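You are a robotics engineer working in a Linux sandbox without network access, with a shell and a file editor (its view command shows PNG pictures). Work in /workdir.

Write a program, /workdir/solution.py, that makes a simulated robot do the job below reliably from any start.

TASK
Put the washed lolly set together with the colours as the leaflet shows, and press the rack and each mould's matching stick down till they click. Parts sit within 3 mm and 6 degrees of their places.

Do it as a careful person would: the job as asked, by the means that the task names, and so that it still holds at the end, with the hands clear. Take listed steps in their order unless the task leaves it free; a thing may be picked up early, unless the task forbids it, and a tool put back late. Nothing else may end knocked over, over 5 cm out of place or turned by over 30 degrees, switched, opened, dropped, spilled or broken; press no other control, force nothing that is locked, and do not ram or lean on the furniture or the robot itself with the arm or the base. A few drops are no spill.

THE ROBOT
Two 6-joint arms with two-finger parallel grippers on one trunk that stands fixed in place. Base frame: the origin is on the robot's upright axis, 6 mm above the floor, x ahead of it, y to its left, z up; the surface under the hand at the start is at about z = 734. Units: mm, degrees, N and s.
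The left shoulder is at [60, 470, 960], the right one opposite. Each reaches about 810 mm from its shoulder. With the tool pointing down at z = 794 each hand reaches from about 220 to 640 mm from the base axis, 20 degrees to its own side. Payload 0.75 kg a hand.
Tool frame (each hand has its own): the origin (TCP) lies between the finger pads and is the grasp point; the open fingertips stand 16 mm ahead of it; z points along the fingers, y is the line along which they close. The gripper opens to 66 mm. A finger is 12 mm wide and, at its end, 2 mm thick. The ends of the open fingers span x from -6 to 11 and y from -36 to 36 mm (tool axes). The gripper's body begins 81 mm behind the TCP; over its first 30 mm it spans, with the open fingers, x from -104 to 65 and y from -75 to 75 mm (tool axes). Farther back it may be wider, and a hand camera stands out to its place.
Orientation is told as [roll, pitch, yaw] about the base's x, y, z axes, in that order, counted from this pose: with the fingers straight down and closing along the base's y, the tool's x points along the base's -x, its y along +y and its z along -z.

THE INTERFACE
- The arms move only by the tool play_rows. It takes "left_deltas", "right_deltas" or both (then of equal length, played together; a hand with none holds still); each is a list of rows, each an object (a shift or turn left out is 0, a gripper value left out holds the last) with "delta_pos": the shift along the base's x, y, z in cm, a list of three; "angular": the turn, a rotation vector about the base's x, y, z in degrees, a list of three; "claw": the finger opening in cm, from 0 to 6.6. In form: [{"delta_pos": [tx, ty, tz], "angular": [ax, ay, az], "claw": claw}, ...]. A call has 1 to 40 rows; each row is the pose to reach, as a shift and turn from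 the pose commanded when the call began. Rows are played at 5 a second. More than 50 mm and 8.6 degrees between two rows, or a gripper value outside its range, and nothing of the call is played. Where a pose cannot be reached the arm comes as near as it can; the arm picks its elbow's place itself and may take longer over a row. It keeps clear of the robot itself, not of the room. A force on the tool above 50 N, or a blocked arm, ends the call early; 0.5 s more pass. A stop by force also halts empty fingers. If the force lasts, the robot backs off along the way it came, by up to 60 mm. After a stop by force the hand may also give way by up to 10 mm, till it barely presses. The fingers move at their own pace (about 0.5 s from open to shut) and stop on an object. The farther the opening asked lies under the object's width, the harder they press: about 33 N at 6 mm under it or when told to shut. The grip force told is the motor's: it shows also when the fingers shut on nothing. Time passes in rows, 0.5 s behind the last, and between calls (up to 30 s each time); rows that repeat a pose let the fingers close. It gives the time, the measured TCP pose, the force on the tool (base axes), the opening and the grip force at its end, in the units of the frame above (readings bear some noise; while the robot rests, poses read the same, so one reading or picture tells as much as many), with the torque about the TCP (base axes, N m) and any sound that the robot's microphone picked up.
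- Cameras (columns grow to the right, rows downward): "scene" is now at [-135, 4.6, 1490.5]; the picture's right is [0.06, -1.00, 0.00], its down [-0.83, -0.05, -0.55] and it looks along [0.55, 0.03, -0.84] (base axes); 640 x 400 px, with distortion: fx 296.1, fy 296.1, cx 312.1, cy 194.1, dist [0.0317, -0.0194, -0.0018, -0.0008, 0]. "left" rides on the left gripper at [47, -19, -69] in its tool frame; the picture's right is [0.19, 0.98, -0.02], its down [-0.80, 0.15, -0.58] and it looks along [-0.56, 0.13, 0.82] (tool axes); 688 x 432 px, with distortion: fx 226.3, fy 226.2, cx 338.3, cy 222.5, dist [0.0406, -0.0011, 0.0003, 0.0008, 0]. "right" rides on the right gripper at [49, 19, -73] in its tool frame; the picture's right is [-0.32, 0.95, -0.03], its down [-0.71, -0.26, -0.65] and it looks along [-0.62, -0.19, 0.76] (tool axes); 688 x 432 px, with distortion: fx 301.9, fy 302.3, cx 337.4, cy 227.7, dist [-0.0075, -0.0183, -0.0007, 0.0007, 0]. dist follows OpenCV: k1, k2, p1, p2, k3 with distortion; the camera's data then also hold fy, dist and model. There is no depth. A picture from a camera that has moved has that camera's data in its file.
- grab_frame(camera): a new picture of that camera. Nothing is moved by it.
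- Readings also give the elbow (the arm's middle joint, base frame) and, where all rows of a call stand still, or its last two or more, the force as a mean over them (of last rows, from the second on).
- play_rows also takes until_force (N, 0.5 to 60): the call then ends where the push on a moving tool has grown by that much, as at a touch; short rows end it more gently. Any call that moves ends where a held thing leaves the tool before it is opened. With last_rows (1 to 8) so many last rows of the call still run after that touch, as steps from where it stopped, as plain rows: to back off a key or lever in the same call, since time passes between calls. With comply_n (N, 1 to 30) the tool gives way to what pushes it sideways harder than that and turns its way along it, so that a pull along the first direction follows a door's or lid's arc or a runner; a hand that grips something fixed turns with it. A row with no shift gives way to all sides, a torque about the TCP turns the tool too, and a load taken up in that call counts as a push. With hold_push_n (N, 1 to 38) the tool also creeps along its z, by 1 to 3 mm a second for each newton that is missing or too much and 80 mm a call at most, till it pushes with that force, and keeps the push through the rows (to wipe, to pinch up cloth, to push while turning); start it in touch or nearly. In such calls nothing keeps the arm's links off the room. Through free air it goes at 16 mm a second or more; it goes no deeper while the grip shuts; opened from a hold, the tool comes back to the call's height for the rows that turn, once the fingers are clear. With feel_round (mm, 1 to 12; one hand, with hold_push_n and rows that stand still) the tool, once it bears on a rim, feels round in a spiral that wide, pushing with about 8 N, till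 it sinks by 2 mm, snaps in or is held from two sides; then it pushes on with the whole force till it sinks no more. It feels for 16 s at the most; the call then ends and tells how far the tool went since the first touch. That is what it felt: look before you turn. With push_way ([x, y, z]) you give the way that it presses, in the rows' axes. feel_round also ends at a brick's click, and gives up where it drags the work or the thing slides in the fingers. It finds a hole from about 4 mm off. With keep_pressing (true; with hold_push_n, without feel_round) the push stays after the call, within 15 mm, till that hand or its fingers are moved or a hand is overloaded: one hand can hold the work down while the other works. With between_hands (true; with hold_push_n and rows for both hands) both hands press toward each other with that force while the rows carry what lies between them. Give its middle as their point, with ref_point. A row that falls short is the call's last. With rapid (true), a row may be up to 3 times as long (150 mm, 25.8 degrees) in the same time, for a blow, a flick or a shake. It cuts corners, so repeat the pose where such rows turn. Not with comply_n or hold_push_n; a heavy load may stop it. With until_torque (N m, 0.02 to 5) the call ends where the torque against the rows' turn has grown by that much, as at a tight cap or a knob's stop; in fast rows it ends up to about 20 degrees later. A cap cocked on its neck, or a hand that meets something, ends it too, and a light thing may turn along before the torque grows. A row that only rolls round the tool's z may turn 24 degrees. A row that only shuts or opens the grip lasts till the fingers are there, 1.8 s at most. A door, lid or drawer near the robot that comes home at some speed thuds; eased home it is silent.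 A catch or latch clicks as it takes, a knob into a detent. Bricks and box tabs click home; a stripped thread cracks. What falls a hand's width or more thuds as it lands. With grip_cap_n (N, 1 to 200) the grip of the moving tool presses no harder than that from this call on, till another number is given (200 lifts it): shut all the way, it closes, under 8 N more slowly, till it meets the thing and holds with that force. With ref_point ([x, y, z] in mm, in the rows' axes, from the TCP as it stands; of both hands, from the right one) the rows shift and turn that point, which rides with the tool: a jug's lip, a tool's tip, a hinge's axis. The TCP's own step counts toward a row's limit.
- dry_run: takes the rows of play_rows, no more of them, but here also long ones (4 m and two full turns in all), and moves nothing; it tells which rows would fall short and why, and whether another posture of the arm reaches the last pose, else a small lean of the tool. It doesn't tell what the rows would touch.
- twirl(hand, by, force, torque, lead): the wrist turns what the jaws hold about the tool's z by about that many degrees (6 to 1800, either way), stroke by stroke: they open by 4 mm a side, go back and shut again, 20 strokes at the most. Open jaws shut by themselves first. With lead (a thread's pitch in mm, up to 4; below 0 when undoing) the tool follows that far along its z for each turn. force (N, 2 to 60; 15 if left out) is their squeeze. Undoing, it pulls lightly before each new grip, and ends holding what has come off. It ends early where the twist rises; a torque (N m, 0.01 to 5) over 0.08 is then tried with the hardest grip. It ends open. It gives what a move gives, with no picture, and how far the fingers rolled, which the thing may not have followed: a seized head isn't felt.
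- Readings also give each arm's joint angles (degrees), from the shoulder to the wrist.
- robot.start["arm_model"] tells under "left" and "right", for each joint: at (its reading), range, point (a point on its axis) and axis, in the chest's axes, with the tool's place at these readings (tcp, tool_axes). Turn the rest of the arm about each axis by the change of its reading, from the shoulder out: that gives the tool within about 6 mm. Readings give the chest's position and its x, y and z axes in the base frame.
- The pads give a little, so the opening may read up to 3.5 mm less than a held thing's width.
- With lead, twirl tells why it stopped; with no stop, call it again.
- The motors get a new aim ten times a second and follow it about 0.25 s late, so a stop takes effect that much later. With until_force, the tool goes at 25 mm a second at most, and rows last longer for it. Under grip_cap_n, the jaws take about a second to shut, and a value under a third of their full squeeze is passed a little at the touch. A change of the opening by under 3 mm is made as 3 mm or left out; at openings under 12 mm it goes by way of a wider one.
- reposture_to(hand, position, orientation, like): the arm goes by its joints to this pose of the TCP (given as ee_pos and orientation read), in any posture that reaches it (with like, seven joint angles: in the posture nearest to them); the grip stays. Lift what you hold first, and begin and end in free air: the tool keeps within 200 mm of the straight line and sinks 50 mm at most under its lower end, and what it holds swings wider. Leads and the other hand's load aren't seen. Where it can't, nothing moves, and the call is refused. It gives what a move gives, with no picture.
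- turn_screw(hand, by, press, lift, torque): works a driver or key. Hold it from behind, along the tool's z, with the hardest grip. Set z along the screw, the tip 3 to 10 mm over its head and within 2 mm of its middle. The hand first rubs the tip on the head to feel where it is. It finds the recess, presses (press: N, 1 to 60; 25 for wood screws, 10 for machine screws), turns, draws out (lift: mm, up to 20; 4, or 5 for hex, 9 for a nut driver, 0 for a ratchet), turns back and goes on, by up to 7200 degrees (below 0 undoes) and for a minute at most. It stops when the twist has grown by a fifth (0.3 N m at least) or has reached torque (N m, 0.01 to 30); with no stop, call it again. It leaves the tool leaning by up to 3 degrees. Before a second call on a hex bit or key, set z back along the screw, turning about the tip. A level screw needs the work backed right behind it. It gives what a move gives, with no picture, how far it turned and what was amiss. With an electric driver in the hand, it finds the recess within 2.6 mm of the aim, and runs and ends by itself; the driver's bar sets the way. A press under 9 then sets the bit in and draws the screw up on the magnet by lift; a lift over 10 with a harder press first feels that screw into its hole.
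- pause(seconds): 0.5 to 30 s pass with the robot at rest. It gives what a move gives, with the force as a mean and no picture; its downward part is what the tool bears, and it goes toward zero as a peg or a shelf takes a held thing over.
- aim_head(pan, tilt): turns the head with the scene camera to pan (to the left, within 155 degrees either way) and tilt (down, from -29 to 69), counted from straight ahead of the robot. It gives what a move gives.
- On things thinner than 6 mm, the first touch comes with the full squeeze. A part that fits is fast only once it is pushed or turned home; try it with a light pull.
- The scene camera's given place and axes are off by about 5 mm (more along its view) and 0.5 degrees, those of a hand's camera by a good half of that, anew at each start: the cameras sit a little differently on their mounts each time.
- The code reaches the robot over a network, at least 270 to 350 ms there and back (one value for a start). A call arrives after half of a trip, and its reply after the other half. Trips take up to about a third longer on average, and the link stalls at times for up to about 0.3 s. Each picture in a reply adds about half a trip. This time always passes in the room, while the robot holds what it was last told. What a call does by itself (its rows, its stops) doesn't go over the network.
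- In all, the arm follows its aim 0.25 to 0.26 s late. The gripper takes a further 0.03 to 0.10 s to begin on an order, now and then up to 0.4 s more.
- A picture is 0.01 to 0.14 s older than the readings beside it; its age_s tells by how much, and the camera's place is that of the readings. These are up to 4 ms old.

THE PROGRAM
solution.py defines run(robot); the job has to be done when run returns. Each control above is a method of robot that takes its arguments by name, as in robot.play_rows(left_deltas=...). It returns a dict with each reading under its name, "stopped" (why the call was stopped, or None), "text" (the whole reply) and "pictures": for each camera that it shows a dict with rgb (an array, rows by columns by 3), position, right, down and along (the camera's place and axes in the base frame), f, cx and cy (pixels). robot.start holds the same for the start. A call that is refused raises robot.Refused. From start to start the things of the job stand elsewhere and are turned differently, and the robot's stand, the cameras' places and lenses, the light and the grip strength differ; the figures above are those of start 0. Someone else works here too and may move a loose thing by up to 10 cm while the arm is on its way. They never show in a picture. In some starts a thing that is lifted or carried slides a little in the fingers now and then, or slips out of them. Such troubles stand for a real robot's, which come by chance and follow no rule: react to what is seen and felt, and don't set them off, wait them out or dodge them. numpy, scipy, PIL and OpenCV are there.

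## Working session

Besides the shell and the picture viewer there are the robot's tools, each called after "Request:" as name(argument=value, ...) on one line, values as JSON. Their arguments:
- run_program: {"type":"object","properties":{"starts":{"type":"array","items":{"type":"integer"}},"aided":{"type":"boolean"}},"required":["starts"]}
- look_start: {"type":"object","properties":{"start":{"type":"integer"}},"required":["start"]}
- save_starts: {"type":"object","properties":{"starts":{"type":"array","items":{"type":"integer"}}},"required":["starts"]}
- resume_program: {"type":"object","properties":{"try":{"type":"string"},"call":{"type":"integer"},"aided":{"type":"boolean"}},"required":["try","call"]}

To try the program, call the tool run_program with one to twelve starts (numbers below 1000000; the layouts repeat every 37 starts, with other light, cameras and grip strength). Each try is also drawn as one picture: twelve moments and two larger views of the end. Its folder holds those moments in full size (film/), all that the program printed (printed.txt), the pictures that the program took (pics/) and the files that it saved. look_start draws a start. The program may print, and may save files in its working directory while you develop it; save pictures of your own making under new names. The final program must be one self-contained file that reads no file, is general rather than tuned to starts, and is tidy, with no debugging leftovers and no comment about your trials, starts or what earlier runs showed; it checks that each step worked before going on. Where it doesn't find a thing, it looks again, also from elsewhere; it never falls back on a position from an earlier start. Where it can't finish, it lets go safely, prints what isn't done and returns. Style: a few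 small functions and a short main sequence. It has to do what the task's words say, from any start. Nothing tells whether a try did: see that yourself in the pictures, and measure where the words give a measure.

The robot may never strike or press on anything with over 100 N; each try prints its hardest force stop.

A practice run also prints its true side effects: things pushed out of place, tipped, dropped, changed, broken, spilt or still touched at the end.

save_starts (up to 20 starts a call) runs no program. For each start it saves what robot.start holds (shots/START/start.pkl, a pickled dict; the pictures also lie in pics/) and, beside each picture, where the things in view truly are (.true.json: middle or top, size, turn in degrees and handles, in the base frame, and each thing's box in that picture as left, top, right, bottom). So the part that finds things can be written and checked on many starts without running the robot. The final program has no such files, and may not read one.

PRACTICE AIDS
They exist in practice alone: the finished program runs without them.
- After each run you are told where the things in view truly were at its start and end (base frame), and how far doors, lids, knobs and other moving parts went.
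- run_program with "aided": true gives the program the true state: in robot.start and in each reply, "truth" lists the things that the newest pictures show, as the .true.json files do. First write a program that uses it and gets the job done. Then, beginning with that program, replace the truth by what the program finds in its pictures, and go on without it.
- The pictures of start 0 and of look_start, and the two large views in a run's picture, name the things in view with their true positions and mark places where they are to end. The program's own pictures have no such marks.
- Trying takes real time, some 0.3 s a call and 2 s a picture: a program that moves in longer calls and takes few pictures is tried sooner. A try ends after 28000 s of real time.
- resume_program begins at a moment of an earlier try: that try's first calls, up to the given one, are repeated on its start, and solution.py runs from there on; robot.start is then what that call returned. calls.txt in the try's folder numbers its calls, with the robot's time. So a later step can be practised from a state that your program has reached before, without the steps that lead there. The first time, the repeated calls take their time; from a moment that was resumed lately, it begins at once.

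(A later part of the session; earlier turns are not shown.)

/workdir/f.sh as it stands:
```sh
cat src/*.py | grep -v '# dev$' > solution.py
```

Request:
run_program(starts=[58,95,132,169])

```text
start 58: the program ran to its end; ended at 1328 s after 627 calls; force stops 0; side effects: none; picture: runs/035_start58/film.png
truly, at the start (base frame, mm): lolly stand middle [561.0, 109.0, 777.0], turned -71.0 degrees; yellow lolly mould middle [339.0, 194.0, 776.0], turned 101.0 degrees; green lolly mould middle [405.0, 276.0, 776.0], turned -83.0 degrees; red lolly mould middle [276.0, 384.0, 776.0], turned -19.0 degrees; purple lolly mould middle [548.0, 268.0, 776.0], turned -151.0 degrees; orange lolly mould middle [622.0, 333.0, 776.0], turned 49.0 degrees; blue lolly mould middle [335.0, 291.0, 776.0], turned -62.0 degrees; lolly rack middle [374.0, 46.0, 755.0], turned -88.0 degrees; yellow lolly stick middle [407.0, -102.0, 789.0], turned -57.0 degrees; green lolly stick middle [493.0, -47.0, 762.0], turned 67.0 degrees; red lolly stick middle [615.0, -66.0, 762.0], turned 161.0 degrees; purple lolly stick middle [661.0, -48.0, 762.0], turned -22.0 degrees; orange lolly stick middle [343.0, -193.0, 762.0], turned 13.0 degrees; blue lolly stick middle [514.0, -221.0, 762.0], turned 60.0 degrees; stick block middle [486.0, -134.0, 757.0], turned -84.0 degrees; pump collar middle [397.0, 471.0, 757.0], turned 64.0 degrees
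truly, at the end (base frame, mm): lolly stand middle [352.0, 39.0, 777.0], turned -89.0 degrees; yellow lolly mould middle [320.0, 97.0, 785.0], turned 92.0 degrees; green lolly mould middle [321.0, 38.0, 785.0], turned -88.0 degrees; red lolly mould middle [323.0, -21.0, 785.0], turned 93.0 degrees; purple lolly mould middle [380.0, 99.0, 785.0], turned -87.0 degrees; orange lolly mould middle [381.0, 40.0, 785.0], turned -88.0 degrees; blue lolly mould middle [384.0, -20.0, 785.0], turned 92.0 degrees; lolly rack middle [352.0, 39.0, 814.0], turned -88.0 degrees; yellow lolly stick middle [320.0, 96.0, 812.0], turned -89.0 degrees; green lolly stick middle [321.0, 39.0, 811.0], turned -89.0 degrees; red lolly stick middle [323.0, -21.0, 811.0], turned 92.0 degrees; purple lolly stick middle [380.0, 98.0, 812.0], turned -89.0 degrees; orange lolly stick middle [381.0, 41.0, 812.0], turned 91.0 degrees; blue lolly stick middle [384.0, -19.0, 811.0], turned 92.0 degrees; green pump head middle [278.0, 464.0, 752.0], turned -119.0 degrees; pump collar middle [397.0, 471.0, 757.0], turned 64.0 degrees
MB 351 real 1448 cpu 186 mishaps 0 The lolly set is put together.

start 95: the program ran to its end; ended at 1337 s after 622 calls; force stops 0; side effects: none; picture: runs/035_start95/film.png
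truly, at the start (base frame, mm): lolly stand middle [561.0, 109.0, 777.0], turned -71.0 degrees; yellow lolly mould middle [339.0, 194.0, 776.0], turned 101.0 degrees; green lolly mould middle [405.0, 276.0, 776.0], turned -83.0 degrees; red lolly mould middle [276.0, 384.0, 776.0], turned -19.0 degrees; purple lolly mould middle [548.0, 268.0, 776.0], turned -151.0 degrees; orange lolly mould middle [622.0, 333.0, 776.0], turned 49.0 degrees; blue lolly mould middle [335.0, 291.0, 776.0], turned -62.0 degrees; lolly rack middle [374.0, 46.0, 755.0], turned -88.0 degrees; yellow lolly stick middle [407.0, -102.0, 789.0], turned -57.0 degrees; green lolly stick middle [493.0, -47.0, 762.0], turned 66.0 degrees; red lolly stick middle [614.0, -58.0, 762.0], turned 177.0 degrees; purple lolly stick middle [665.0, -43.0, 762.0], turned -26.0 degrees; orange lolly stick middle [343.0, -193.0, 762.0], turned 13.0 degrees; blue lolly stick middle [508.0, -223.0, 762.0], turned 74.0 degrees; pump collar middle [397.0, 471.0, 757.0], turned 64.0 degrees; green pump head middle [278.0, 464.0, 752.0], turned -119.0 degrees
truly, at the end (base frame, mm): lolly stand middle [354.0, 37.0, 777.0], turned -88.0 degrees; yellow lolly mould middle [321.0, 95.0, 785.0], turned 92.0 degrees; green lolly mould middle [324.0, 36.0, 785.0], turned -88.0 degrees; red lolly mould middle [325.0, -22.0, 785.0], turned 92.0 degrees; purple lolly mould middle [381.0, 98.0, 785.0], turned -87.0 degrees; orange lolly mould middle [383.0, 38.0, 785.0], turned -88.0 degrees; blue lolly mould middle [385.0, -21.0, 785.0], turned 92.0 degrees; lolly rack middle [354.0, 37.0, 814.0], turned -88.0 degrees; yellow lolly stick middle [321.0, 95.0, 812.0], turned -88.0 degrees; green lolly stick middle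 [324.0, 35.0, 812.0], turned -89.0 degrees; red lolly stick middle [325.0, -22.0, 812.0], turned 91.0 degrees; purple lolly stick middle [381.0, 98.0, 811.0], turned -89.0 degrees; orange lolly stick middle [383.0, 37.0, 812.0], turned -89.0 degrees; blue lolly stick middle [385.0, -22.0, 812.0], turned -88.0 degrees; green pump head middle [278.0, 464.0, 752.0], turned -119.0 degrees; pump collar middle [397.0, 471.0, 757.0], turned 64.0 degrees
MB 352 real 1396 cpu 181 mishaps 0 The lolly set is put together.

start 132: the program ran to its end; ended at 1356 s after 646 calls; force stops 0; side effects: none; picture: runs/035_start132/film.png
truly, at the start (base frame, mm): lolly stand middle [561.0, 110.0, 777.0], turned -71.0 degrees; yellow lolly mould middle [339.0, 194.0, 776.0], turned 101.0 degrees; green lolly mould middle [405.0, 276.0, 776.0], turned -83.0 degrees; red lolly mould middle [276.0, 384.0, 776.0], turned -19.0 degrees; purple lolly mould middle [548.0, 269.0, 776.0], turned -151.0 degrees; orange lolly mould middle [622.0, 333.0, 776.0], turned 49.0 degrees; blue lolly mould middle [335.0, 291.0, 776.0], turned -62.0 degrees; lolly rack middle [374.0, 46.0, 755.0], turned -88.0 degrees; yellow lolly stick middle [408.0, -101.0, 789.0], turned -57.0 degrees; green lolly stick middle [493.0, -46.0, 762.0], turned 66.0 degrees; red lolly stick middle [603.0, -68.0, 762.0], turned 171.0 degrees; purple lolly stick middle [653.0, -50.0, 762.0], turned -33.0 degrees; orange lolly stick middle [343.0, -193.0, 762.0], turned 13.0 degrees; blue lolly stick middle [510.0, -224.0, 762.0], turned 73.0 degrees; stick block middle [486.0, -134.0, 757.0], turned -84.0 degrees; crank grip middle [465.0, -291.0, 756.0], turned 92.0 degrees
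truly, at the end (base frame, mm): lolly stand middle [352.0, 77.0, 777.0], turned -90.0 degrees; yellow lolly mould middle [323.0, 137.0, 785.0], turned 90.0 degrees; green lolly mould middle [323.0, 76.0, 785.0], turned -88.0 degrees; red lolly mould middle [322.0, 18.0, 785.0], turned 90.0 degrees; purple lolly mould middle [382.0, 137.0, 785.0], turned -88.0 degrees; orange lolly mould middle [383.0, 76.0, 785.0], turned -88.0 degrees; blue lolly mould middle [383.0, 18.0, 785.0], turned 89.0 degrees; lolly rack middle [352.0, 77.0, 814.0], turned -90.0 degrees; yellow lolly stick middle [323.0, 136.0, 811.0], turned -90.0 degrees; green lolly stick middle [323.0, 75.0, 812.0], turned 90.0 degrees; red lolly stick middle [322.0, 19.0, 811.0], turned 90.0 degrees; purple lolly stick middle [382.0, 137.0, 812.0], turned -90.0 degrees; orange lolly stick middle [383.0, 76.0, 812.0], turned 89.0 degrees; blue lolly stick middle [382.0, 19.0, 812.0], turned 90.0 degrees; green pump head middle [278.0, 464.0, 752.0], turned -119.0 degrees; pump collar middle [397.0, 471.0, 757.0], turned 64.0 degrees
MB 353 real 1436 cpu 164 mishaps 0 The lolly set is put together.

start 169: the program ran to its end; ended at 1347 s after 608 calls; force stops 0; side effects: none; picture: runs/035_start169/film.png
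truly, at the start (base frame, mm): lolly stand middle [561.0, 109.0, 777.0], turned -71.0 degrees; yellow lolly mould middle [339.0, 194.0, 776.0], turned 101.0 degrees; green lolly mould middle [405.0, 276.0, 776.0], turned -83.0 degrees; red lolly mould middle [276.0, 384.0, 776.0], turned -19.0 degrees; purple lolly mould middle [548.0, 268.0, 776.0], turned -151.0 degrees; orange lolly mould middle [622.0, 333.0, 776.0], turned 49.0 degrees; blue lolly mould middle [335.0, 291.0, 776.0], turned -62.0 degrees; lolly rack middle [374.0, 46.0, 755.0], turned -88.0 degrees; yellow lolly stick middle [407.0, -102.0, 789.0], turned -57.0 degrees; green lolly stick middle [488.0, -45.0, 761.0], turned 63.0 degrees; red lolly stick middle [605.0, -51.0, 762.0], turned 156.0 degrees; purple lolly stick middle [659.0, -45.0, 762.0], turned -24.0 degrees; orange lolly stick middle [343.0, -193.0, 762.0], turned 13.0 degrees; blue lolly stick middle [509.0, -221.0, 762.0], turned 70.0 degrees; pump collar middle [397.0, 471.0, 757.0], turned 64.0 degrees; green pump head middle [278.0, 464.0, 752.0], turned -119.0 degrees
truly, at the end (base frame, mm): lolly stand middle [352.0, 38.0, 777.0], turned -88.0 degrees; yellow lolly mould middle [321.0, 96.0, 785.0], turned 92.0 degrees; green lolly mould middle [322.0, 37.0, 785.0], turned -85.0 degrees; red lolly mould middle [324.0, -23.0, 785.0], turned 93.0 degrees; purple lolly mould middle [381.0, 99.0, 785.0], turned 93.0 degrees; orange lolly mould middle [381.0, 38.0, 785.0], turned -88.0 degrees; blue lolly mould middle [384.0, -21.0, 785.0], turned 93.0 degrees; lolly rack middle [352.0, 38.0, 814.0], turned -88.0 degrees; yellow lolly stick middle [321.0, 95.0, 812.0], turned -89.0 degrees; green lolly stick middle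 [322.0, 37.0, 811.0], turned -88.0 degrees; red lolly stick middle [324.0, -24.0, 812.0], turned -89.0 degrees; purple lolly stick middle [381.0, 99.0, 812.0], turned -89.0 degrees; orange lolly stick middle [381.0, 39.0, 812.0], turned 90.0 degrees; blue lolly stick middle [384.0, -21.0, 812.0], turned 90.0 degrees; green pump head middle [278.0, 464.0, 752.0], turned -119.0 degrees; pump collar middle [397.0, 471.0, 757.0], turned 64.0 degrees
MB 352 real 1423 cpu 194 mishaps 0 The lolly set is put together.
```

```bash
cd /workdir; cp -r src old/src_v9; for s in 58 95 132 169; do grep -A3 'pick purple stick' runs/035_start$s/log.txt; done; sh f.sh; wc solution.py; sed -n 1,330p solution.py
```

```text
 pick purple stick right 102.9 2347 [  0.5   0.4  -0.8 647.7 -66.6 765.6]
  see purple stick 1 0.66 [ 0.3 -0.  -0.  -0.   0.  -0. ] 575
  see purple stick 1 0.63 [ 0.2  0.   0.  -0.   0.1 -0.1] 577
  shut right purple stick 22.2 22.9 0 [ 0.3 -0.2  0.2  0.   0.   0.1] 579 1229.2
 pick purple stick right 107.1 2347 [  0.6   0.4  -0.7 649.8 -61.3 764.2]
  see purple stick 1 0.73 [-0.4  0.1  0.1 -0.  -0.1  0.1] 571
  see purple stick 1 0.61 [ 0.2 -0.1 -0.3  0.   0.1 -0.1] 573
  shut right purple stick 22.0 22.8 0 [ 0.4 -0.4 -0.4 -0.3  0.4  0.1] 576 1239.9
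 pick purple stick right 96.8 2335 [  0.5   0.4  -0.8 636.1 -66.8 765.6]
  see purple stick 1 0.65 [ 0.4 -0.2 -0.3  0.   0.2 -0.1] 588
  see purple stick 1 0.61 [ 0.1 -0.  -0.1  0.   0.  -0. ] 590
  shut right purple stick 22.4 23.1 0 [ 0.4  0.9 -1.1 -0.2  0.   0.2] 593 1251.7
 pick purple stick right 103.8 2431 [  0.5   0.4  -0.7 644.5 -63.4 765.3]
  see purple stick 1 0.66 [-0.2  0.1 -0.1 -0.   0.1  0. ] 550
  see purple stick 1 0.66 [-0.6  0.5 -1.1  0.  -0.3 -0.1] 552
  shut right purple stick 21.6 22.8 0 [ 0.2  0.1  0.7 -0.2 -0.1  0.1] 554 1239.7
 1893 11945 94715 solution.py
"""Puts the lolly set together: rack onto the stand, moulds into the rack, sticks into the moulds."""
import copy
import itertools
from collections import Counter, namedtuple
from contextlib import suppress

import cv2
import numpy as np
from numpy.linalg import inv, norm
from scipy import ndimage
from scipy.optimize import least_squares, linear_sum_assignment
from scipy.spatial import ConvexHull, cKDTree
from scipy.spatial.distance import cdist
from scipy.spatial.transform import Rotation

# ---------------------------------------------------------------- geometry (mm and degrees)

X, Y, Z = np.eye(3)


def unit(v):
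    return v / (norm(v, axis=-1, keepdims=True) + 1e-12)


def shift(x=0, y=0, z=0):
    pose = np.eye(4)
    pose[:3, 3] = x, y, z
    return pose


def turn(axis, angle):
    return twist(np.multiply.outer(angle, np.r_[0, 0, 0, axis]))


def twist(step):
    """Pose for a shift and a rotation vector, or a stack of poses for many."""
    step = np.asarray(step, float)
    poses = np.tile(np.eye(4), (step.size // 6, 1, 1))
    poses[:, :3, :3] = Rotation.from_rotvec(step.reshape(-1, 6)[:, 3:], degrees=True).as_matrix()
    poses[:, :3, 3] = step.reshape(-1, 6)[:, :3]
    return poses.reshape(step.shape[:-1] + (4, 4))


def untwist(pose):
    return np.r_[pose[:3, 3], Rotation.from_matrix(pose[:3, :3]).as_rotvec(degrees=True)]


def apart(a, b):
    """Distance and angle between two poses."""
    step = untwist(inv(a) @ b)
    return norm(step[:3]), norm(step[3:])


def frame(origin, z_axis, x_hint):
    z_axis = unit(np.asarray(z_axis, float))
    y_axis = unit(np.cross(z_axis, x_hint))
    pose = shift(*origin)
    pose[:3, :3] = np.c_[np.cross(y_axis, z_axis), y_axis, z_axis]
    return pose


def moved(pose, points):
    """The points carried by a pose, or by each of a stack of poses."""
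    origin = pose[:3, 3] if pose.ndim == 2 else pose[..., None, :3, 3]
    return points @ np.swapaxes(pose[..., :3, :3], -1, -2) + origin


def combined(*stacks):
    """All products of one pose from each stack."""
    poses = np.eye(4)[None]
    for stack in stacks:
        poses = (poses[:, None] @ np.reshape(stack, (1, -1, 4, 4))).reshape(-1, 4, 4)
    return poses


def lattice(*axes):
    return np.stack(np.meshgrid(*axes, indexing="ij"), -1)


def outside(points, places):
    """How far places lie outside the area that these points span, seen from above."""
    sides = ConvexHull(points[:, :2]).equations
    return (places[..., :2] @ sides[:, :2].T + sides[:, 2]).max(-1)


# ---------------------------------------------------------------- shapes of the parts


class Loft:
    """Solid or cavity through rings (z, half length, half width); power 2 is round, SQUARE has corners."""

    SQUARE = 60

    def __init__(self, rings, power=2, at=(0, 0), hollow=False):
        self.rings, self.power, self.at, self.hollow = np.array(rings, float), power, np.array(at, float), hollow

    def scaled(self, scale):
        return Loft(self.rings * scale, self.power, self.at * scale, self.hollow)

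    def edges(self):
        """For each edge: its two ends and the normals of the two faces that meet there."""
        if self.power == self.SQUARE:
            outline = np.array([[1., 1], [-1, 1], [-1, -1], [1, -1]])
        else:
            angles = np.linspace(0, 2 * np.pi, 32 if self.rings[:, 1].max() > 8 else 16, endpoint=False)
            outline = np.c_[np.cos(angles), np.sin(angles)]
            outline /= norm(outline, self.power, axis=1, keepdims=True)
        start = np.array([np.c_[outline * (a, b) + self.at, np.full(len(outline), z)] for z, a, b in self.rings])
        end = np.roll(start, -1, 1)
        sides = unit(np.cross(end[1:] - start[:-1], start[1:] - end[:-1])) * (-1 if self.hollow else 1)
        top = np.zeros_like(start[:1]) + Z
        faces = np.concatenate([-top, sides, top])
        around = np.stack([start, end, faces[:-1], faces[1:]], 2)
        along = np.stack([start[:-1], start[1:], sides, np.roll(sides, 1, 1)], 2)
        return np.concatenate([around, along]).reshape(-1, 4, 3)

    def holds(self, points, margin):
        z, a, b = self.rings.T
        x, y = np.abs(points[:, :2] - self.at).T
        inside = (points[:, 2] > z[0] - margin) & (points[:, 2] < z[-1] + margin)
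        inside &= (x < a.max() + margin) & (y < b.max() + margin)
        height = points[inside, 2]
        x, y = x[inside] / (np.interp(height, z, a) + margin), y[inside] / (np.interp(height, z, b) + margin)
        inside[inside] = x ** self.power + y ** self.power < 1
        return inside


class Shape:
    """Lofts joined into one body, with points along its edges."""

    def __init__(self, lofts, scale=1.0, seen_above=-np.inf):
        self.lofts = [loft.scaled(scale) for loft in lofts]
        edges = np.concatenate([loft.edges() for loft in self.lofts])
        counts = np.ceil(norm(edges[:, 1] - edges[:, 0], axis=1) / 3.1 / scale).astype(int)
        share = np.concatenate([(np.arange(n) + .5) / n for n in counts])[:, None]
        start, end, self.left_normals, self.right_normals = np.repeat(edges, counts, 0).transpose(1, 0, 2)
        self.points, self.tangents = start + share * (end - start), unit(end - start)
        self.wanted = self.points[:, 2] > seen_above * scale
        self.sharp = (self.left_normals * self.right_normals).sum(1) < .4
        self.outlines = {}
        outward = unit(self.left_normals + self.right_normals)
        spread = np.unique(np.round(self.points / 8), axis=0, return_index=True)[1]
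        self.core, halo = (self.points - 1.5 * outward)[spread], (self.points + 6 * outward)[spread]
        self.halo = halo[~np.any([loft.holds(halo, 3) for loft in self.lofts], 0)]
        self.middle = self.points.mean(0)

    def holds(self, points, margin=0.0):
        inside = np.zeros(len(points), bool)
        for loft in self.lofts:
            if loft.hollow:
                inside[inside] = ~loft.holds(points[inside], -margin)
            else:
                inside |= loft.holds(points, margin)
        return inside

    def hides(self, points, eye, margin=-.3, steps=np.arange(2, 140, 2)):
        """Which of the points have the body between them and the eye."""
        probes = (points[:, None] + unit(eye - points)[:, None] * steps[:, None]).reshape(-1, 3)
        hit = ((probes > self.points.min(0) - margin) & (probes < self.points.max(0) + margin)).all(1)
        hit[hit] = self.holds(probes[hit], margin)
        return hit.reshape(len(points), len(steps)).any(1)

    def outline(self, eye):
        """Edge points seen from the eye, their tangents, outward normals, and which border on the background."""
        key = tuple(np.round(unit(eye) * 40)) + (round(np.log(norm(eye)) * 10),)
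        if key not in self.outlines:
            if len(self.outlines) > 150:
                self.outlines.clear()
            sight = unit(eye - self.points)
            left, right = (self.left_normals * sight).sum(1) > 0, (self.right_normals * sight).sum(1) > 0
            seen = np.flatnonzero(self.wanted & ((left ^ right) | (left & right & self.sharp)))
            seen = seen[~self.hides(self.points[seen], eye)]
            outward = unit(np.cross(self.tangents[seen], sight[seen]))
            outward *= np.sign((outward * (self.left_normals + self.right_normals)[seen]).sum(1))[:, None]
            backed = self.hides(self.points[seen] + 1.2 * outward, eye, 0, np.arange(-80, 80, 2))
            self.outlines[key] = self.points[seen], self.tangents[seen], outward, (left ^ right)[seen] & ~backed
        return self.outlines[key]


CORNERS = list(itertools.product((-1, 1), (-1, 1)))
PEGS = [(96 * x, 50 * y) for x, y in CORNERS]
HOLES = [(x, y) for y in (30, -30) for x in (-60, 0, 60)]
RACK = ([Loft([(0, 108, 62), (5, 108, 62)], Loft.SQUARE)]
        + [Loft([(0, 21.7, 15.3), (5, 21.7, 15.3)], 3.66, at, hollow=True) for at in HOLES]
        + [Loft([(0, 4.4, 4.4), (5, 4.4, 4.4)], 2, at, hollow=True) for at in PEGS]
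        + [Loft([(5, 3.5, 19.5), (26, 3.5, 19.5)], Loft.SQUARE, (x, 0)) for x in (-103, 103)])
STAND = ([Loft([(0, 111, 67.4), (14.4, 111, 67.4)], Loft.SQUARE),
          Loft([(5.3, 108.3, 64.7), (14.4, 108.3, 64.7)], Loft.SQUARE, hollow=True)]
         + [Loft([(5.3, 6.5, 6.5), (61.2, 6.5, 6.5)], 2, at) for at in PEGS]
         + [Loft([(61.2, 3.8, 3.8), (70.7, 3.8, 3.8)], 2, at) for at in PEGS])
MOULD = [Loft([(0, 17.2, 11.3), (56.7, 20.9, 14.1)], 3.7), Loft([(56.7, 23.4, 17), (69.7, 23.4, 17)], 3.7),
         Loft([(3, 15.3, 9.4), (69.7, 19.4, 13)], 3.7, hollow=True)]
STICK = [Loft([(-51.7, 2.9, 2.9), (-50.2, 3.9, 3.9), (-6.8, 3.9, 3.9)]),
         Loft([(-6.8, 16.4, 10.4), (-3.8, 18.3, 11.9), (0, 18.3, 11.9)], 3.6),
         Loft([(0, 23.8, 17.5), (4, 23.8, 17.5)], 3.6),
         Loft([(4, 9, 5.9), (22, 11.7, 5.9), (30, 11.9, 6), (35.8, 9, 4.5)], 3.7)]
BLOCK_SIZES = (200, 115, 30), (200, 30, 115), (115, 30, 200)  # of the sticks' block, on each of its faces


def box(length, width, height):
    """A box with rings all over its sides and its top, which lies at z = 5."""
    sides = [(z, length / 2, width / 2) for z in range(5 - height, 5, 6)]
    return [Loft(sides + [(5 + d / 1e3, length / 2 - d, width / 2 - d) for d in range(0, width // 2, 5)], Loft.SQUARE)]


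# ---------------------------------------------------------------- pictures and fitting shapes to them

# a hue, how far whole parts and single pixels stray from it, and the saturations that begin to count and count fully
Colour = namedtuple("Colour", "hue spread window pale vivid")
COLOURS = {"red": Colour(1, 14, 14, .3, .6), "orange": Colour(23, 11, 11, .4, .7),
           "yellow": Colour(46, 13, 13, .35, .65), "green": Colour(121, 17, 35, .25, .45),
           "blue": Colour(220, 16, 16, .3, .55), "purple": Colour(272, 26, 26, .2, .4)}


def hue_gap(hue, colour):
    """Difference from a colour's hue, in its spreads."""
    return ((hue - colour.hue + 180) % 360 - 180) / colour.spread


def sample(image, pixels):
    count = pixels[..., 0].size
    rows = np.zeros((count // 500 + 1, 500, 2), np.float32)
    rows.reshape(-1, 2)[:count] = np.clip(pixels, -99, 9999).reshape(-1, 2)
    values = cv2.remap(image, rows, None, cv2.INTER_LINEAR).reshape((-1,) + image.shape[2:])
    return np.float32(values[:count]).reshape(pixels.shape[:-1] + image.shape[2:])


def blur(image, sigma):
    return cv2.GaussianBlur(image, (0, 0), sigma)


class View:
    """An undistorted picture with its camera's pose; `free` tells for each pixel how deep the sight is open."""

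    def __init__(self, picture, balance=1):
        self.lens = np.array([[picture["f"], 0, picture["cx"] - .5], [0, picture["fy"], picture["cy"] - .5], [0, 0, 1]])
        size = picture["rgb"].shape[1::-1]
        maps = cv2.initUndistortRectifyMap(self.lens, np.array(picture["dist"]), None, self.lens, size, cv2.CV_32FC1)
        self.image = blur(cv2.remap(picture["rgb"], *maps, cv2.INTER_CUBIC), .6)
        inside = np.pad(np.full(np.subtract(size[::-1], 6), 3000, np.uint16), 3)
        self.free = np.minimum(inside, cv2.remap(inside, *maps, cv2.INTER_NEAREST))
        self.pose = frame(picture["position"], picture["along"], picture["right"])
        self.balance, self.tints = balance, {}

    def depths(self, points):
        return (points - self.pose[:3, 3]) @ self.pose[:3, 2]

    def pixels(self, points):
        seen = moved(inv(self.pose), points) @ self.lens.T
        return np.where(seen[..., 2:] > 1, seen[..., :2] / np.maximum(seen[..., 2:], 1), -99)

    def shows(self, points):
        return sample(self.free, self.pixels(points)) > np.abs(self.depths(points))

    def behind(self, bodies):
        """The same view with the sight barred by these convex bodies, each given by points."""
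        view = copy.copy(self)
        view.free = self.free.copy()
        bodies = [body[self.depths(body) > 8] for body in bodies]
        for body in sorted(filter(len, bodies), key=lambda body: -self.depths(body).min()):
            hull, depth = cv2.convexHull(np.int32(self.pixels(body).round())), int(self.depths(body).min())
            cv2.polylines(cv2.fillConvexPoly(view.free, hull, depth), [hull], True, depth, 5)
        view.free = np.minimum(view.free, self.free)
        return view

    def tint(self, colour):
        """Saturation of each pixel, in percent, as far as it has this colour's hue."""
        if colour not in self.tints:
            self.tints.clear()
            h, s, v = cv2.split(cv2.cvtColor(np.float32(self.image) * self.balance, cv2.COLOR_RGB2HSV))
            off = np.square(hue_gap(h, colour) * (colour.spread / colour.window))
            self.tints[colour] = np.uint8(100 * s * np.exp(-off * off) * np.clip((s * v - 4) / 8, 0, 1))
        return self.tints[colour]

    def likeness(self, colour, pixels):
        """How much these pixels look like a part of this colour, from 0 to 1."""
        return np.clip((sample(self.tint(colour), pixels) / 100 - colour.pale) / (colour.vivid - colour.pale), 0, 1)


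def find_edges(view, shape, pose, reach, colour=None):
    """Matches the shape's edges with the picture's; gives points, pixels, normals and weights (0: not found)."""
    points, tangents, outward, free = shape.outline(moved(inv(pose), view.pose[:3, 3]))
    at, shown = view.pixels(moved(pose, points)), view.shows(moved(pose, points))
    if shown.sum() < 5:
        return points[:0], at[:0], at[:0], np.zeros(0), np.zeros(0)
    points, at, free = points[shown], at[shown], free[shown]
    along = unit(view.pixels(moved(pose, points + .1 * tangents[shown])) - at)
    across = along[:, ::-1] * (1, -1)
    across *= np.sign((across * (view.pixels(moved(pose, points + .1 * outward[shown])) - at)).sum(1))[:, None]
    steps = np.arange(-round(5 * reach) - 3, round(5 * reach) + 4) / 2
    lines = at[:, None] + across[:, None] * steps[:, None]
    profile = sum(sample(view.image, lines + side * along[:, None]) for side in (-1, 0, 1)) / 3
    slope = norm(np.gradient(profile, .5, axis=1), axis=2)
    peak = np.pad((slope[:, 1:-1] >= slope[:, 2:]) & (slope[:, 1:-1] > slope[:, :-2]), ((0, 0), (1, 1)))
    merit = peak * slope ** 2 / (slope ** 2 + 60)
    if colour:
        inner, outer = (sample(view.tint(colour), lines + side * across[:, None]) / 100 for side in (-1.5, 1.5))
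        merit = merit * (np.maximum(inner, outer * ~free[:, None]) > .7 * colour.pale)
        merit *= np.where(free[:, None], np.clip(5 * (inner - outer), .3 * (reach < 2), 1), .5 if reach < 2 else .3)
    rows, best = np.arange(len(at)), (merit * np.exp(-(steps / reach) ** 2 / 2)).argmax(1).clip(1, len(steps) - 2)
    before, here, after = (slope[rows, best + k] for k in (-1, 0, 1))
    offset = steps[best] + np.clip((before - after) / np.minimum(before - 2 * here + after, -1e-3), -1, 1) / 4
    return points, at + across * offset[:, None], across, merit[rows, best], np.where(free | (not colour), 1, .3)


def misfit(view, pose, edges):
    points, found, across = edges[:3]
    return ((view.pixels(moved(pose, points)) - found) * across).sum(1)


# how far a fit may shift and turn a pose along and about its axes
FREE = np.array([12., 12, 12, 12, 12, 12])
FLAT = np.array([12, 12, 1e-3, 1e-3, 1e-3, 12])
NUDGES = np.vstack([np.zeros(6), np.eye(6) / 100])


def fit(views, shape, pose, colour=None, reaches=(5, 3, 2, 1.4, 1, 1), freedom=FREE, axes=None):
    """Draws the pose onto the pictures' edges; also gives the share of the visible edges that then match."""
    axes = pose @ shift(*shape.middle) if axes is None else axes
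    offset, change = inv(axes) @ pose, np.zeros(6)
    for reach in reaches:
        matches = [(view, find_edges(view, shape, pose, reach, colour)) for view in views]
        weight, due = np.hstack([[[], []]] + [edges[3:] for _, edges in matches])
        if weight.sum() < 10:
            return pose, 0.0
        errors = np.array([np.concatenate([misfit(view, nudged, edges) for view, edges in matches])
                           for nudged in axes @ twist(change + NUDGES) @ offset])
        slopes, step, stiffness = (errors[1:] - errors[0]) * 100, np.zeros(6), np.diag((3 * reach / freedom) ** 2)
        for _ in range(5):
            left = errors[0] + step @ slopes
```

```bash
cd /workdir && sed -n 330,560p solution.py; cat src/g_find.py | grep -v '# dev$'
```

```text
            left = errors[0] + step @ slopes
            pull = slopes * weight / (1 + (left / (.5 * reach)) ** 2)
            step = -np.linalg.solve(pull @ slopes.T + stiffness, pull @ errors[0] + stiffness @ change)
        change += step
        pose = axes @ twist(change) @ offset
    return pose, np.average((np.abs(left) < 1.2 * reach) & (weight > .12), weights=due)


def refit(views, shape, pose, colour, freedom=FREE, fine=1.5):
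    """The best of several fits from about this pose, since a single one can catch on the wrong edge of a rim."""
    def fit_from(start, *reaches):
        return fit(views, shape, start, colour, (*reaches, 1.9, 1.9, fine, fine), freedom, axes)

    axes = shift(*moved(pose, shape.middle))
    best = best_match([fit_from(pose, 8, 5, 4, 3), fit_from(pose)])
    if not colour:
        rival = best_match(fit_from(best[0] @ shift(*9 * way), 5, 3) for way in (X, -X, Y, -Y))
        return rival if rival[1] > best[1] + .06 else best
    if .2 < best[1] < .8:
        return best_match([best] + [fit_from(shift(3 * x, 3 * y) @ best[0], 1.9) for x, y in CORNERS])
    return best


def best_match(fits):
    return max(fits, key=lambda found: found[1])


def best_views(views, points, count, colour=None):
    """The views that show most of these points, and of the colour at them, from nearest and from different sides."""
    rays, chosen = np.array([view.pose[:3, 3] for view in views]) - points.mean(0), []
    worth = np.array([view.shows(points).mean() ** 2 for view in views]) / norm(rays, axis=1) ** 1.5
    if colour:
        worth *= [np.mean(view.likeness(colour, view.pixels(points)) > .1) for view in views]
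    while len(chosen) < count and worth.max() > 0:
        best = worth.argmax()
        chosen.append(views[best])
        worth *= 1 - .8 * np.exp(-(norm(unit(rays) - unit(rays[best]), axis=1) / .4) ** 2)
        worth[best] = 0
    return chosen


def colour_volume(views, colour, cells):
    """For each cell of space: how well the views that show it, the near ones above all, agree on this colour."""
    if len(cells) > 8:
        return np.concatenate([colour_volume(views, colour, half) for half in np.array_split(cells, 2)])
    total, weights, count = np.zeros((3,) + cells.shape[:-1], np.float32)
    for view in views:
        pixels, rays = view.pixels(cells), cells - view.pose[:3, 3]
        shown = sample(view.free, pixels) > np.abs(rays @ view.pose[:3, 2])
        weight = shown / (np.einsum("...i,...i", rays, rays) / 200 ** 2 + .5)
        total += weight * np.log(view.likeness(colour, pixels) + .08)
        weights += weight
        count += shown
    return np.exp(total / (weights + 1e-9)) * (count >= min(2, len(views)))


def peaks(values, spacing, count):
    """Indexes of the highest local maxima."""
    where = np.argwhere((values == ndimage.maximum_filter(values, spacing)) & (values > 0))
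    return [tuple(index) for index in where[np.argsort(-values[tuple(where.T)])[:count]]]


def attitudes():
    """Turns spread over all the ways that a part with a half-turn symmetry can lie."""
    return np.array([turn(Z, heading) @ turn(X, tilt) @ turn(Z, roll)
                     for tilt in np.linspace(0, 180, 14)
                     for heading in np.linspace(0, 360, max(1, round(26 * np.sin(np.radians(tilt)))), endpoint=False)
                     for roll in np.arange(0, 180, 30)])


ATTITUDES = attitudes()


def pose_guesses(views, shape, colour, centre, count, cell=3.0, half=30):
    """Poses near the centre that fill the shape with its colour and leave the space around it free."""
    axis = np.arange(-half, half + 1)
    volume = colour_volume(views, colour, centre + cell * lattice(axis, axis, axis))
    volume = np.uint8(200 * ndimage.gaussian_filter(volume, .7)).ravel()
    strides = len(axis) ** np.array([2, 1, 0])
    shifts = lattice(*[np.arange(-6, 7, 2)] * 3).reshape(-1, 3)
    shifts = shifts[norm(shifts, axis=1) < 6.5]

    def filling(points):
        cells = np.rint((points - shape.middle) @ ATTITUDES[:, :3, :3].transpose(0, 2, 1) / cell).astype(int) @ strides
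        return np.array([volume[cells + start].mean(1) for start in (shifts + half) @ strides])

    score = filling(shape.core) - .7 * filling(shape.halo)
    guesses = []
    for i in np.argsort(-score.max(0)):
        pose = shift(*centre + cell * shifts[score[:, i].argmax()]) @ ATTITUDES[i] @ shift(*-shape.middle)
        if all(pose[:3, 2] @ other[:3, 2] < .9 or abs(pose[:3, 0] @ other[:3, 0]) < .7 for other in guesses):
            guesses.append(pose)
            yield pose
        if len(guesses) == count:
            return


NEARBY = lattice(*[np.arange(-16, 17, 8)] * 3).reshape(-1, 3)


def find_near(views, shape, colour, centre, likely):
    """Pose and match of a coloured part that lies in any way about this place; the likely poses are tried first."""
    best = shift(*centre), 0.0
    for guess in itertools.chain(likely, pose_guesses(views, shape, colour, centre, 7)):
        best = best_match([best, fit(views, shape, guess, colour, (5, 4, 3, 2, 1.4, 1))])
        if best[1] > .75:
            break
    rolls = [0, 90] if .3 < best[1] < .75 else [0]
    return best_match(refit(views, shape, start, colour, fine=1) for start in best[0] @ turn(Z, rolls))


def hue_at(views, points, colour):
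    """The usual hue at these points, among the pixels that are roughly of this colour."""
    seen = [sample(view.image, view.pixels(points)) * view.shows(points)[:, None] * view.balance for view in views]
    h, s, _ = cv2.cvtColor(np.float32(seen), cv2.COLOR_RGB2HSV).T
    gaps = hue_gap(h, colour)
    return colour.hue + colour.spread * float(np.median(np.r_[0, gaps[(np.abs(gaps) < 2.5) & (s > colour.pale)]]))


def white_balance(views, points):
    """Gains of red, green and blue that make these points grey."""
    grey = np.median(np.concatenate([sample(view.image, view.pixels(points))[view.shows(points)] for view in views]), 0)
    return grey.mean() / grey


def colour_spots(views, colour, low, high, count, cell=6.0):
    """Places in a box where something of this colour and of about a part's size lies."""
    cells = lattice(*[np.arange(a, b, cell) for a, b in zip(low, high)])
    volume = ndimage.gaussian_filter(colour_volume(views, colour, cells) - .08, 11 / cell, mode="constant")
    blobs = volume - ndimage.gaussian_filter(volume, (27 / cell, 27 / cell, 0)).clip(0)
    return [cells[index] for index in peaks(blobs - .03, 7, count)]


# the stretch of the table that is mapped: its corner, the size of a cell, and the number of cells along x and y
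MAP_CORNER, MAP_CELL, MAP_SIZE = (180, -600), 3, (216, 400)


def from_above(view, image, level):
    """What an image of this view shows on the level plane at this height."""
    to = inv(view.pose)
    warp = view.lens @ np.c_[to[:3, :2] * MAP_CELL, moved(to, np.r_[MAP_CORNER, level])]
    return cv2.warpPerspective(image, warp, MAP_SIZE, flags=cv2.INTER_LINEAR | cv2.WARP_INVERSE_MAP)


def open_sight(view):
    return np.float32(cv2.erode(view.free, np.ones((11, 11))) > 2000)


def flat_guesses(views, shape, level, count):
    """Upright poses at which the shape's low edges run along edges of the pictures."""
    field = 0
    for view in views:
        dy, dx = np.gradient(blur(from_above(view, np.log(np.float32(view.image) + 12), level + 6), .7), axis=(0, 1))
        grain = ((dx + 1j * dy) ** 2).sum(2)
        field = field + grain / (np.abs(grain) + .002) * from_above(view, open_sight(view), level + 6)
    field = np.fft.fft2(ndimage.gaussian_filter(field, 1))
    low = shape.wanted & shape.sharp & (shape.points[:, 2] < 17) & (np.abs(shape.tangents[:, 2]) < .1)
    turns, scores = turn(Z, np.arange(0, 180, 3)), []
    for pose in turns:
        stamp = np.zeros_like(field)
        columns, rows, _ = np.rint(moved(pose, shape.points[low]) / MAP_CELL).astype(int).T
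        np.add.at(stamp, (rows, columns), -(moved(pose, shape.tangents[low]) @ (1, 1j, 0)) ** 2)
        scores.append(np.float32(np.fft.ifft2(field * np.fft.fft2(stamp).conj()).real))
    best = np.argmax(scores, 0)
    return [shift(*MAP_CORNER, level) @ shift(MAP_CELL * column, MAP_CELL * row) @ turns[best[row, column]]
            for row, column in peaks(np.max(scores, 0), 11, count)]


def find_flat(views, shape, level, freedom=FLAT):
    """Pose and match of a large part where it lies flat at this height."""
    return best_match(fit(best_views(views, moved(guess, shape.core), 6), shape, guess, freedom=freedom)
                      for guess in flat_guesses(views, shape, level, 5))


def texture(view):
    """Features of each pixel that change little with the camera and its exposure, weighted by the sight's steepness."""
    r, g, b = cv2.split(np.log(np.float32(view.image) + 12))
    image = np.dstack([(r + g + b) / 5, (r - b) * .7, (g - (r + b) / 2) * .8])
    edge = np.sqrt(sum((slope ** 2).sum(2) for slope in np.gradient(blur(image, .8), axis=(0, 1))))
    edge /= blur(edge, 3) + .006
    band = blur(image, 1.3) - blur(image, 3)
    band /= np.sqrt(blur((band ** 2).sum(2), 3) + .012 ** 2)[..., None]
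    features = band[..., 0], band[..., 1] - .6 * band[..., 2], 1.5 * (blur(edge, .8) - blur(edge, 3)), 1 + 0 * edge
    rows, columns = np.indices(edge.shape)
    rays = unit(np.dstack([columns, rows, 1 + 0 * rows]) @ inv(view.lens).T) @ view.pose[:3, :3].T
    return np.int8(np.rint(np.dstack(features).clip(-3, 3) * (40 * open_sight(view) * rays[..., 2] ** 2)[..., None]))


def agreement_at(views, textures, level):
    """For each cell of a level plane: how alike it looks in the views, and in how many it is seen."""
    total, squares = np.zeros((2,) + MAP_SIZE[::-1] + (4,), np.float32)
    for view, features in zip(views, textures):
        if view.pose[2, 3] > level + 25:
            seen = from_above(view, np.float32(features), level) / 40
            total += seen
            cv2.accumulateSquare(seen, squares)
    pairs = total ** 2 - squares
    return pairs @ np.float32([1, 1, 1, 0]) / (pairs[..., 3] + 6), np.uint8(total[..., 3] * 5)


def relief(views, table):
    """Points in space on whose look the views agree: the edges and marks of all that stands on the table."""
    textures, levels = [texture(view) for view in views], np.arange(table - 9, table + 250, MAP_CELL)
    agreement, count = (np.zeros((len(levels), *MAP_SIZE[::-1]), kind) for kind in (np.float32, np.uint8))
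    for i, level in enumerate(levels):
        agreement[i], count[i] = agreement_at(views, textures, level)
    del textures
    ndimage.gaussian_filter(agreement, (.6, 1.2, 1.2), output=agreement)
    best = (agreement == ndimage.maximum_filter(agreement, (7, 1, 1))) & (agreement > .22)
    best &= agreement > ndimage.maximum_filter(agreement, (15, 5, 5)) * .75
    points = np.argwhere(best)[:, ::-1] * MAP_CELL + np.r_[MAP_CORNER, levels[0]]
    return points[unrivalled(views, points, agreement[best] * np.sqrt(count[best]))]


def unrivalled(views, points, strength):
    """Which points are seen often, and mostly with no far stronger one on the same line of sight."""
    beaten, seen = np.zeros((2, len(points)))
    for view in views:
        shown, strongest = view.shows(points), np.zeros(view.free.shape, np.float32)
        columns, rows = view.pixels(points[shown]).round().astype(int).T
        np.maximum.at(strongest, (rows, columns), strength[shown])
        beaten[shown] += strength[shown] < .7 * cv2.dilate(strongest, np.ones((5, 5)))[rows, columns]
        seen += shown
    return (beaten < .4 * seen) & (seen >= 4)


# ---------------------------------------------------------------- arm kinematics

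UPPER_ARM, FOREARM, HAND_LENGTH = (59.55, 0, 300), 300, 199.8
JOINT_LOW = np.array([-60, -70, 22, -165, 12, -170])
JOINT_HIGH = np.array([100, 68.5, 150, 165, 121, 170])
# ---------------------------------------------------------------- finding the parts and reading the leaflet

WHOLE_TABLE = (190, -620, 700), (810, 620, 870)


def candidates(bench, views, colour, low, high):
    """What may be moulds or sticks of about this colour within a box."""
    sure = set()
    for spot in colour_spots(views, colour, (*low[:2], max(low[2], bench.table)), high, 12):
        near = best_views(views, spot + NEARBY, 6, colour)
        upright = shift(*spot[:2], bench.table) @ turn(Z, [0, 90, 45, 135])
        (pose, match), kind = find_near(near, bench.mould.shape, colour, spot, upright), bench.mould
        if match < .75:
            stick = find_near(near, bench.stick.shape, colour, spot, [])
            if stick[1] > match:
                (pose, match), kind = stick, bench.stick
        if match > .35 and moved(pose, kind.shape.middle)[2] > bench.table - 15:
            hue = hue_at(near, moved(pose, kind.shape.core), colour)
            yield Part(kind, pose, colour._replace(hue=hue), match)
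            sure |= {kind} if match > .75 and abs(hue_gap(hue, colour)) < .6 else set()
        if len(sure) == 2:
            return


def find_parts(bench, views):
    """The likeliest mould and stick of each colour, by kind and colour name."""
    seen, parts = [], {}
    found = [part for colour in COLOURS.values() for part in candidates(bench, views, colour, *WHOLE_TABLE)]
    for part in sorted(found, key=lambda part: -part.match):
        if all(norm(part.middle() - other.middle()) > 20 for other in seen):
            seen.append(part)
    for kind in (bench.mould, bench.stick):
        alike = [part for part in seen if part.kind is kind]
        costs = [[min(hue_gap(part.colour.hue, colour) ** 2 / 6 - part.match, 0) for part in alike]
                 for colour in COLOURS.values()]
        chosen = {row: alike[i] for row, i in zip(*linear_sum_assignment(costs)) if costs[row][i] < 0}
        for row, (name, colour) in enumerate(COLOURS.items()):
            parts[kind, name] = chosen.get(row, Part(kind, None, colour, 0))
            parts[kind, name].name = f"{name} {kind.name}"
    return parts


def find_block(bench, views):
    """Points on the block for the sticks, whichever face it lies on; none if there is no such block."""
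    views = [view.behind([bench.stand.points(), bench.rack.points()]) for view in views]
    found = [(np.zeros((0, 3)), .65)]
    for size in BLOCK_SIZES:
        shape = Shape(box(*size), bench.scale)
        pose, match = find_flat(views, shape, bench.table + (size[2] - 5) * bench.scale)
        found.append((moved(pose, shape.points + np.sign(shape.points) * (2, 2, 0)), match))
    return best_match(found)[0]


def pieces(points):
    """The points in groups that lie close together."""
    cells = np.unique(points // 50, axis=0, return_inverse=True)[1].ravel()
    return [points[cells == cell] for cell in set(cells)]


def map_clutter(bench, views):
    """Puts what is seen on the table in the place of what was feared there; behind the parts it stays feared."""
    points = relief(views, bench.table)
    points = points[(points[:, 2] > bench.table + 8) & (outside(bench.stand.points(), points) > 0)]
    points = points[cKDTree(bench.points()).query(points)[0] > 11]
    points = points[cKDTree(points).query(points, 10)[0][:, -1] < 10]
    walls = (points - np.arange(0, 250, 6)[:, None, None] * Z).reshape(-1, 3)
    bench.clutter = cKDTree(np.unique(walls[walls[:, 2] > bench.table].round(), axis=0))
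    bench.spread = bench.points()[ConvexHull(bench.points()[:, :2]).vertices]


def find_brink(bench, views):
    """The table's front edge, the strongest long line before the rack, as a pose whose x points onto the table."""
    light = sum(from_above(view, open_sight(view) * np.log(view.image.mean(2) + 12), bench.table) for view in views)
    light /= sum(from_above(view, open_sight(view), bench.table) for view in views) + 1e-6
    lines = combined(turn(Z, np.arange(-30, 30, .5)), [shift(x) for x in range(-220, -30, 2)])
    lines = shift(*bench.rack.pose[:3, 3]) @ lines
    cells = moved(lines, np.outer(range(-200, 300, 5), Y))[..., :2] - MAP_CORNER
    near, far = (sample(light, (cells + (x, 0)).clip(0) / MAP_CELL) for x in (-4, 4))
    return lines[np.abs(np.median(far - near, 1)).argmax()]


def colour_blots(view, colour, cells):
    """Middles of the patches of a colour on a plane, counted in its cells."""
    _, _, stats, middles = cv2.connectedComponentsWithStats(np.uint8(view.likeness(colour, view.pixels(cells)) > .15))
    return middles[1:][stats[1:, 4] > 12]


def leaflet_readings(view, cells):
    """Orders in which six patches on a plane, one of each colour, form two even rows of three."""
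    blots, grid = [colour_blots(view, colour, cells) for colour in COLOURS.values()], np.multiply(HOLES, (1, -1)) / 60
    for last in blots[-1]:
        near = [some[np.argsort(norm(some - last, axis=1))[:2]] for some in blots[:-1]]
        for six in map(np.array, itertools.product(*near, [last])):
            rows = np.argsort(six[:, 1]).reshape(2, 3)
            order = np.take_along_axis(rows, np.argsort(six[rows, 0]), 1).ravel()
            places = six[order] - six.mean(0)
            axes = np.linalg.pinv(grid) @ places
            pitch, unevenness = axes[0, 0], (grid @ axes - places).std()
            if 6 < pitch < 26 and np.abs(axes / pitch - np.eye(2)).max() < .45 and unevenness < .05 * pitch:
                yield tuple(list(COLOURS)[i] for i in order)


def read_leaflet(bench, views):
    """The colours of the six holes, back row first and from the left, as the leaflet behind the stand shows them."""
    foot = bench.stand.pose[:3, 3] + 190 * X
    cells = foot + lattice([0], np.arange(350, -350, -1.5), np.arange(180, -40, -1.5))[0].transpose(1, 0, 2)
    votes = Counter()
    for some in itertools.chain([views], (look_around(bench, arm, foot + (0, -80, 50), 330, 3) for arm in bench.arms)):
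        votes.update(order for view in some for order in set(leaflet_readings(view, cells)))
        for order, count in votes.most_common(1):
            if count >= max(2, .7 * sum(votes.values())):
                return order
    raise Mishap("the leaflet can't be read")


def among_parts(bench, views, part):
    """The views with the sight barred by the other moulds and sticks, and by the block."""
    bodies = [moved(other.pose, other.shape.core[half]) for other in bench.found([part]) if other.colour
              for half in (other.shape.core[:, 2] < -8, other.shape.core[:, 2] >= -8)]
    return [view.behind(bodies + pieces(bench.screen())) for view in views]


def confirm(bench, part, views, freedom=FLAT):
    """Corrects the pose of a part that should be about where it is thought to be."""
    shape = part.visible_shape()
    pose, match = refit(among_parts(bench, views, part), shape, part.pose, part.colour, freedom)
    if match < (.38 if np.less(apart(pose, part.pose), (3, 6)).all() else .6 if part.colour else .78):
        part.match = 0
        raise Mishap(f"the {part.name} is not where it was")
    bench.update(part, pose)


def recognise(bench, part, views, place, span):
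    """Pose and match of what looks most like the part about a place."""
    views, best = among_parts(bench, views, part), (part.pose, 0.0)
    if not views:
        return best
    if not part.colour:
        return best_match(find_flat(views, part.shape, level, FREE) for level in (bench.table, part.pose[2, 3]))
    if part.pose is not None:
        best = refit(views, part.visible_shape(), part.pose, part.colour, fine=1)
    others = candidates(bench, views, part.colour, place - (span, span, 90), place + (span, span, 90))
    while best[1] < .72 and (seen := next(others, None)):
        if seen.kind is part.kind and abs(hue_gap(seen.colour.hue, part.colour)) < .9:
            best = best_match([best, (seen.pose, seen.match)])
    return best


def likely_places(bench, part):
    """Where to look for a part and how far round: where it was, then wherever something like it shows on the table."""
    if part.pose is not None:
        yield from ((part.middle(), 70), (part.middle(), 190))
    views = [arm.aligned(view) for arm in bench.arms if not arm.load for view in survey_pictures(bench, arm)]
    if part.colour:
        seen = candidates(bench, among_parts(bench, views, part), part.colour, *WHOLE_TABLE)
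        for other in sorted(seen, key=lambda other: hue_gap(other.colour.hue, part.colour) ** 2 / 6 - other.match)[:3]:
            yield other.middle(), 70
    else:
        yield recognise(bench, part, views, None, None)[0][:3, 3], 70


def search(bench, part):
    """Looks for a part from several sides, at one place after the other."""
    for place, span in likely_places(bench, part):
        if not bench.holder(part):
            place = np.r_[place[:2], bench.table + 30]
            place[2] += 50 * (bench.rack.placed and outside(bench.rack.points(), place) < 0)
        arm = min((arm for arm in bench.arms if not arm.load), key=lambda arm: norm(shoulder(arm.side) - place))
        if arm.other.load is not part and gap_between(np.array([[*place, 150]]), arm.other.balls()) < 0:
            travel(bench, arm.other, arm.other.rest)
        views = look_around(bench, arm, place, span + (125 if part.colour else 195), 3 if span < 100 else 4)
        pose, match = recognise(bench, part, views, place, span)
        expected = part.pose is not None and apart(pose, part.pose)[0] < 15
        if match > (.58 if part.colour else .8) - .08 * expected:
            return bench.update(part, pose)
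    raise Mishap(f"the {part.name} can't be found")


def locate(bench, *parts):
    """Looks for those of the parts about whose place there is doubt."""
    for part in parts:
        if part.match < .7:
            search(bench, part)
```

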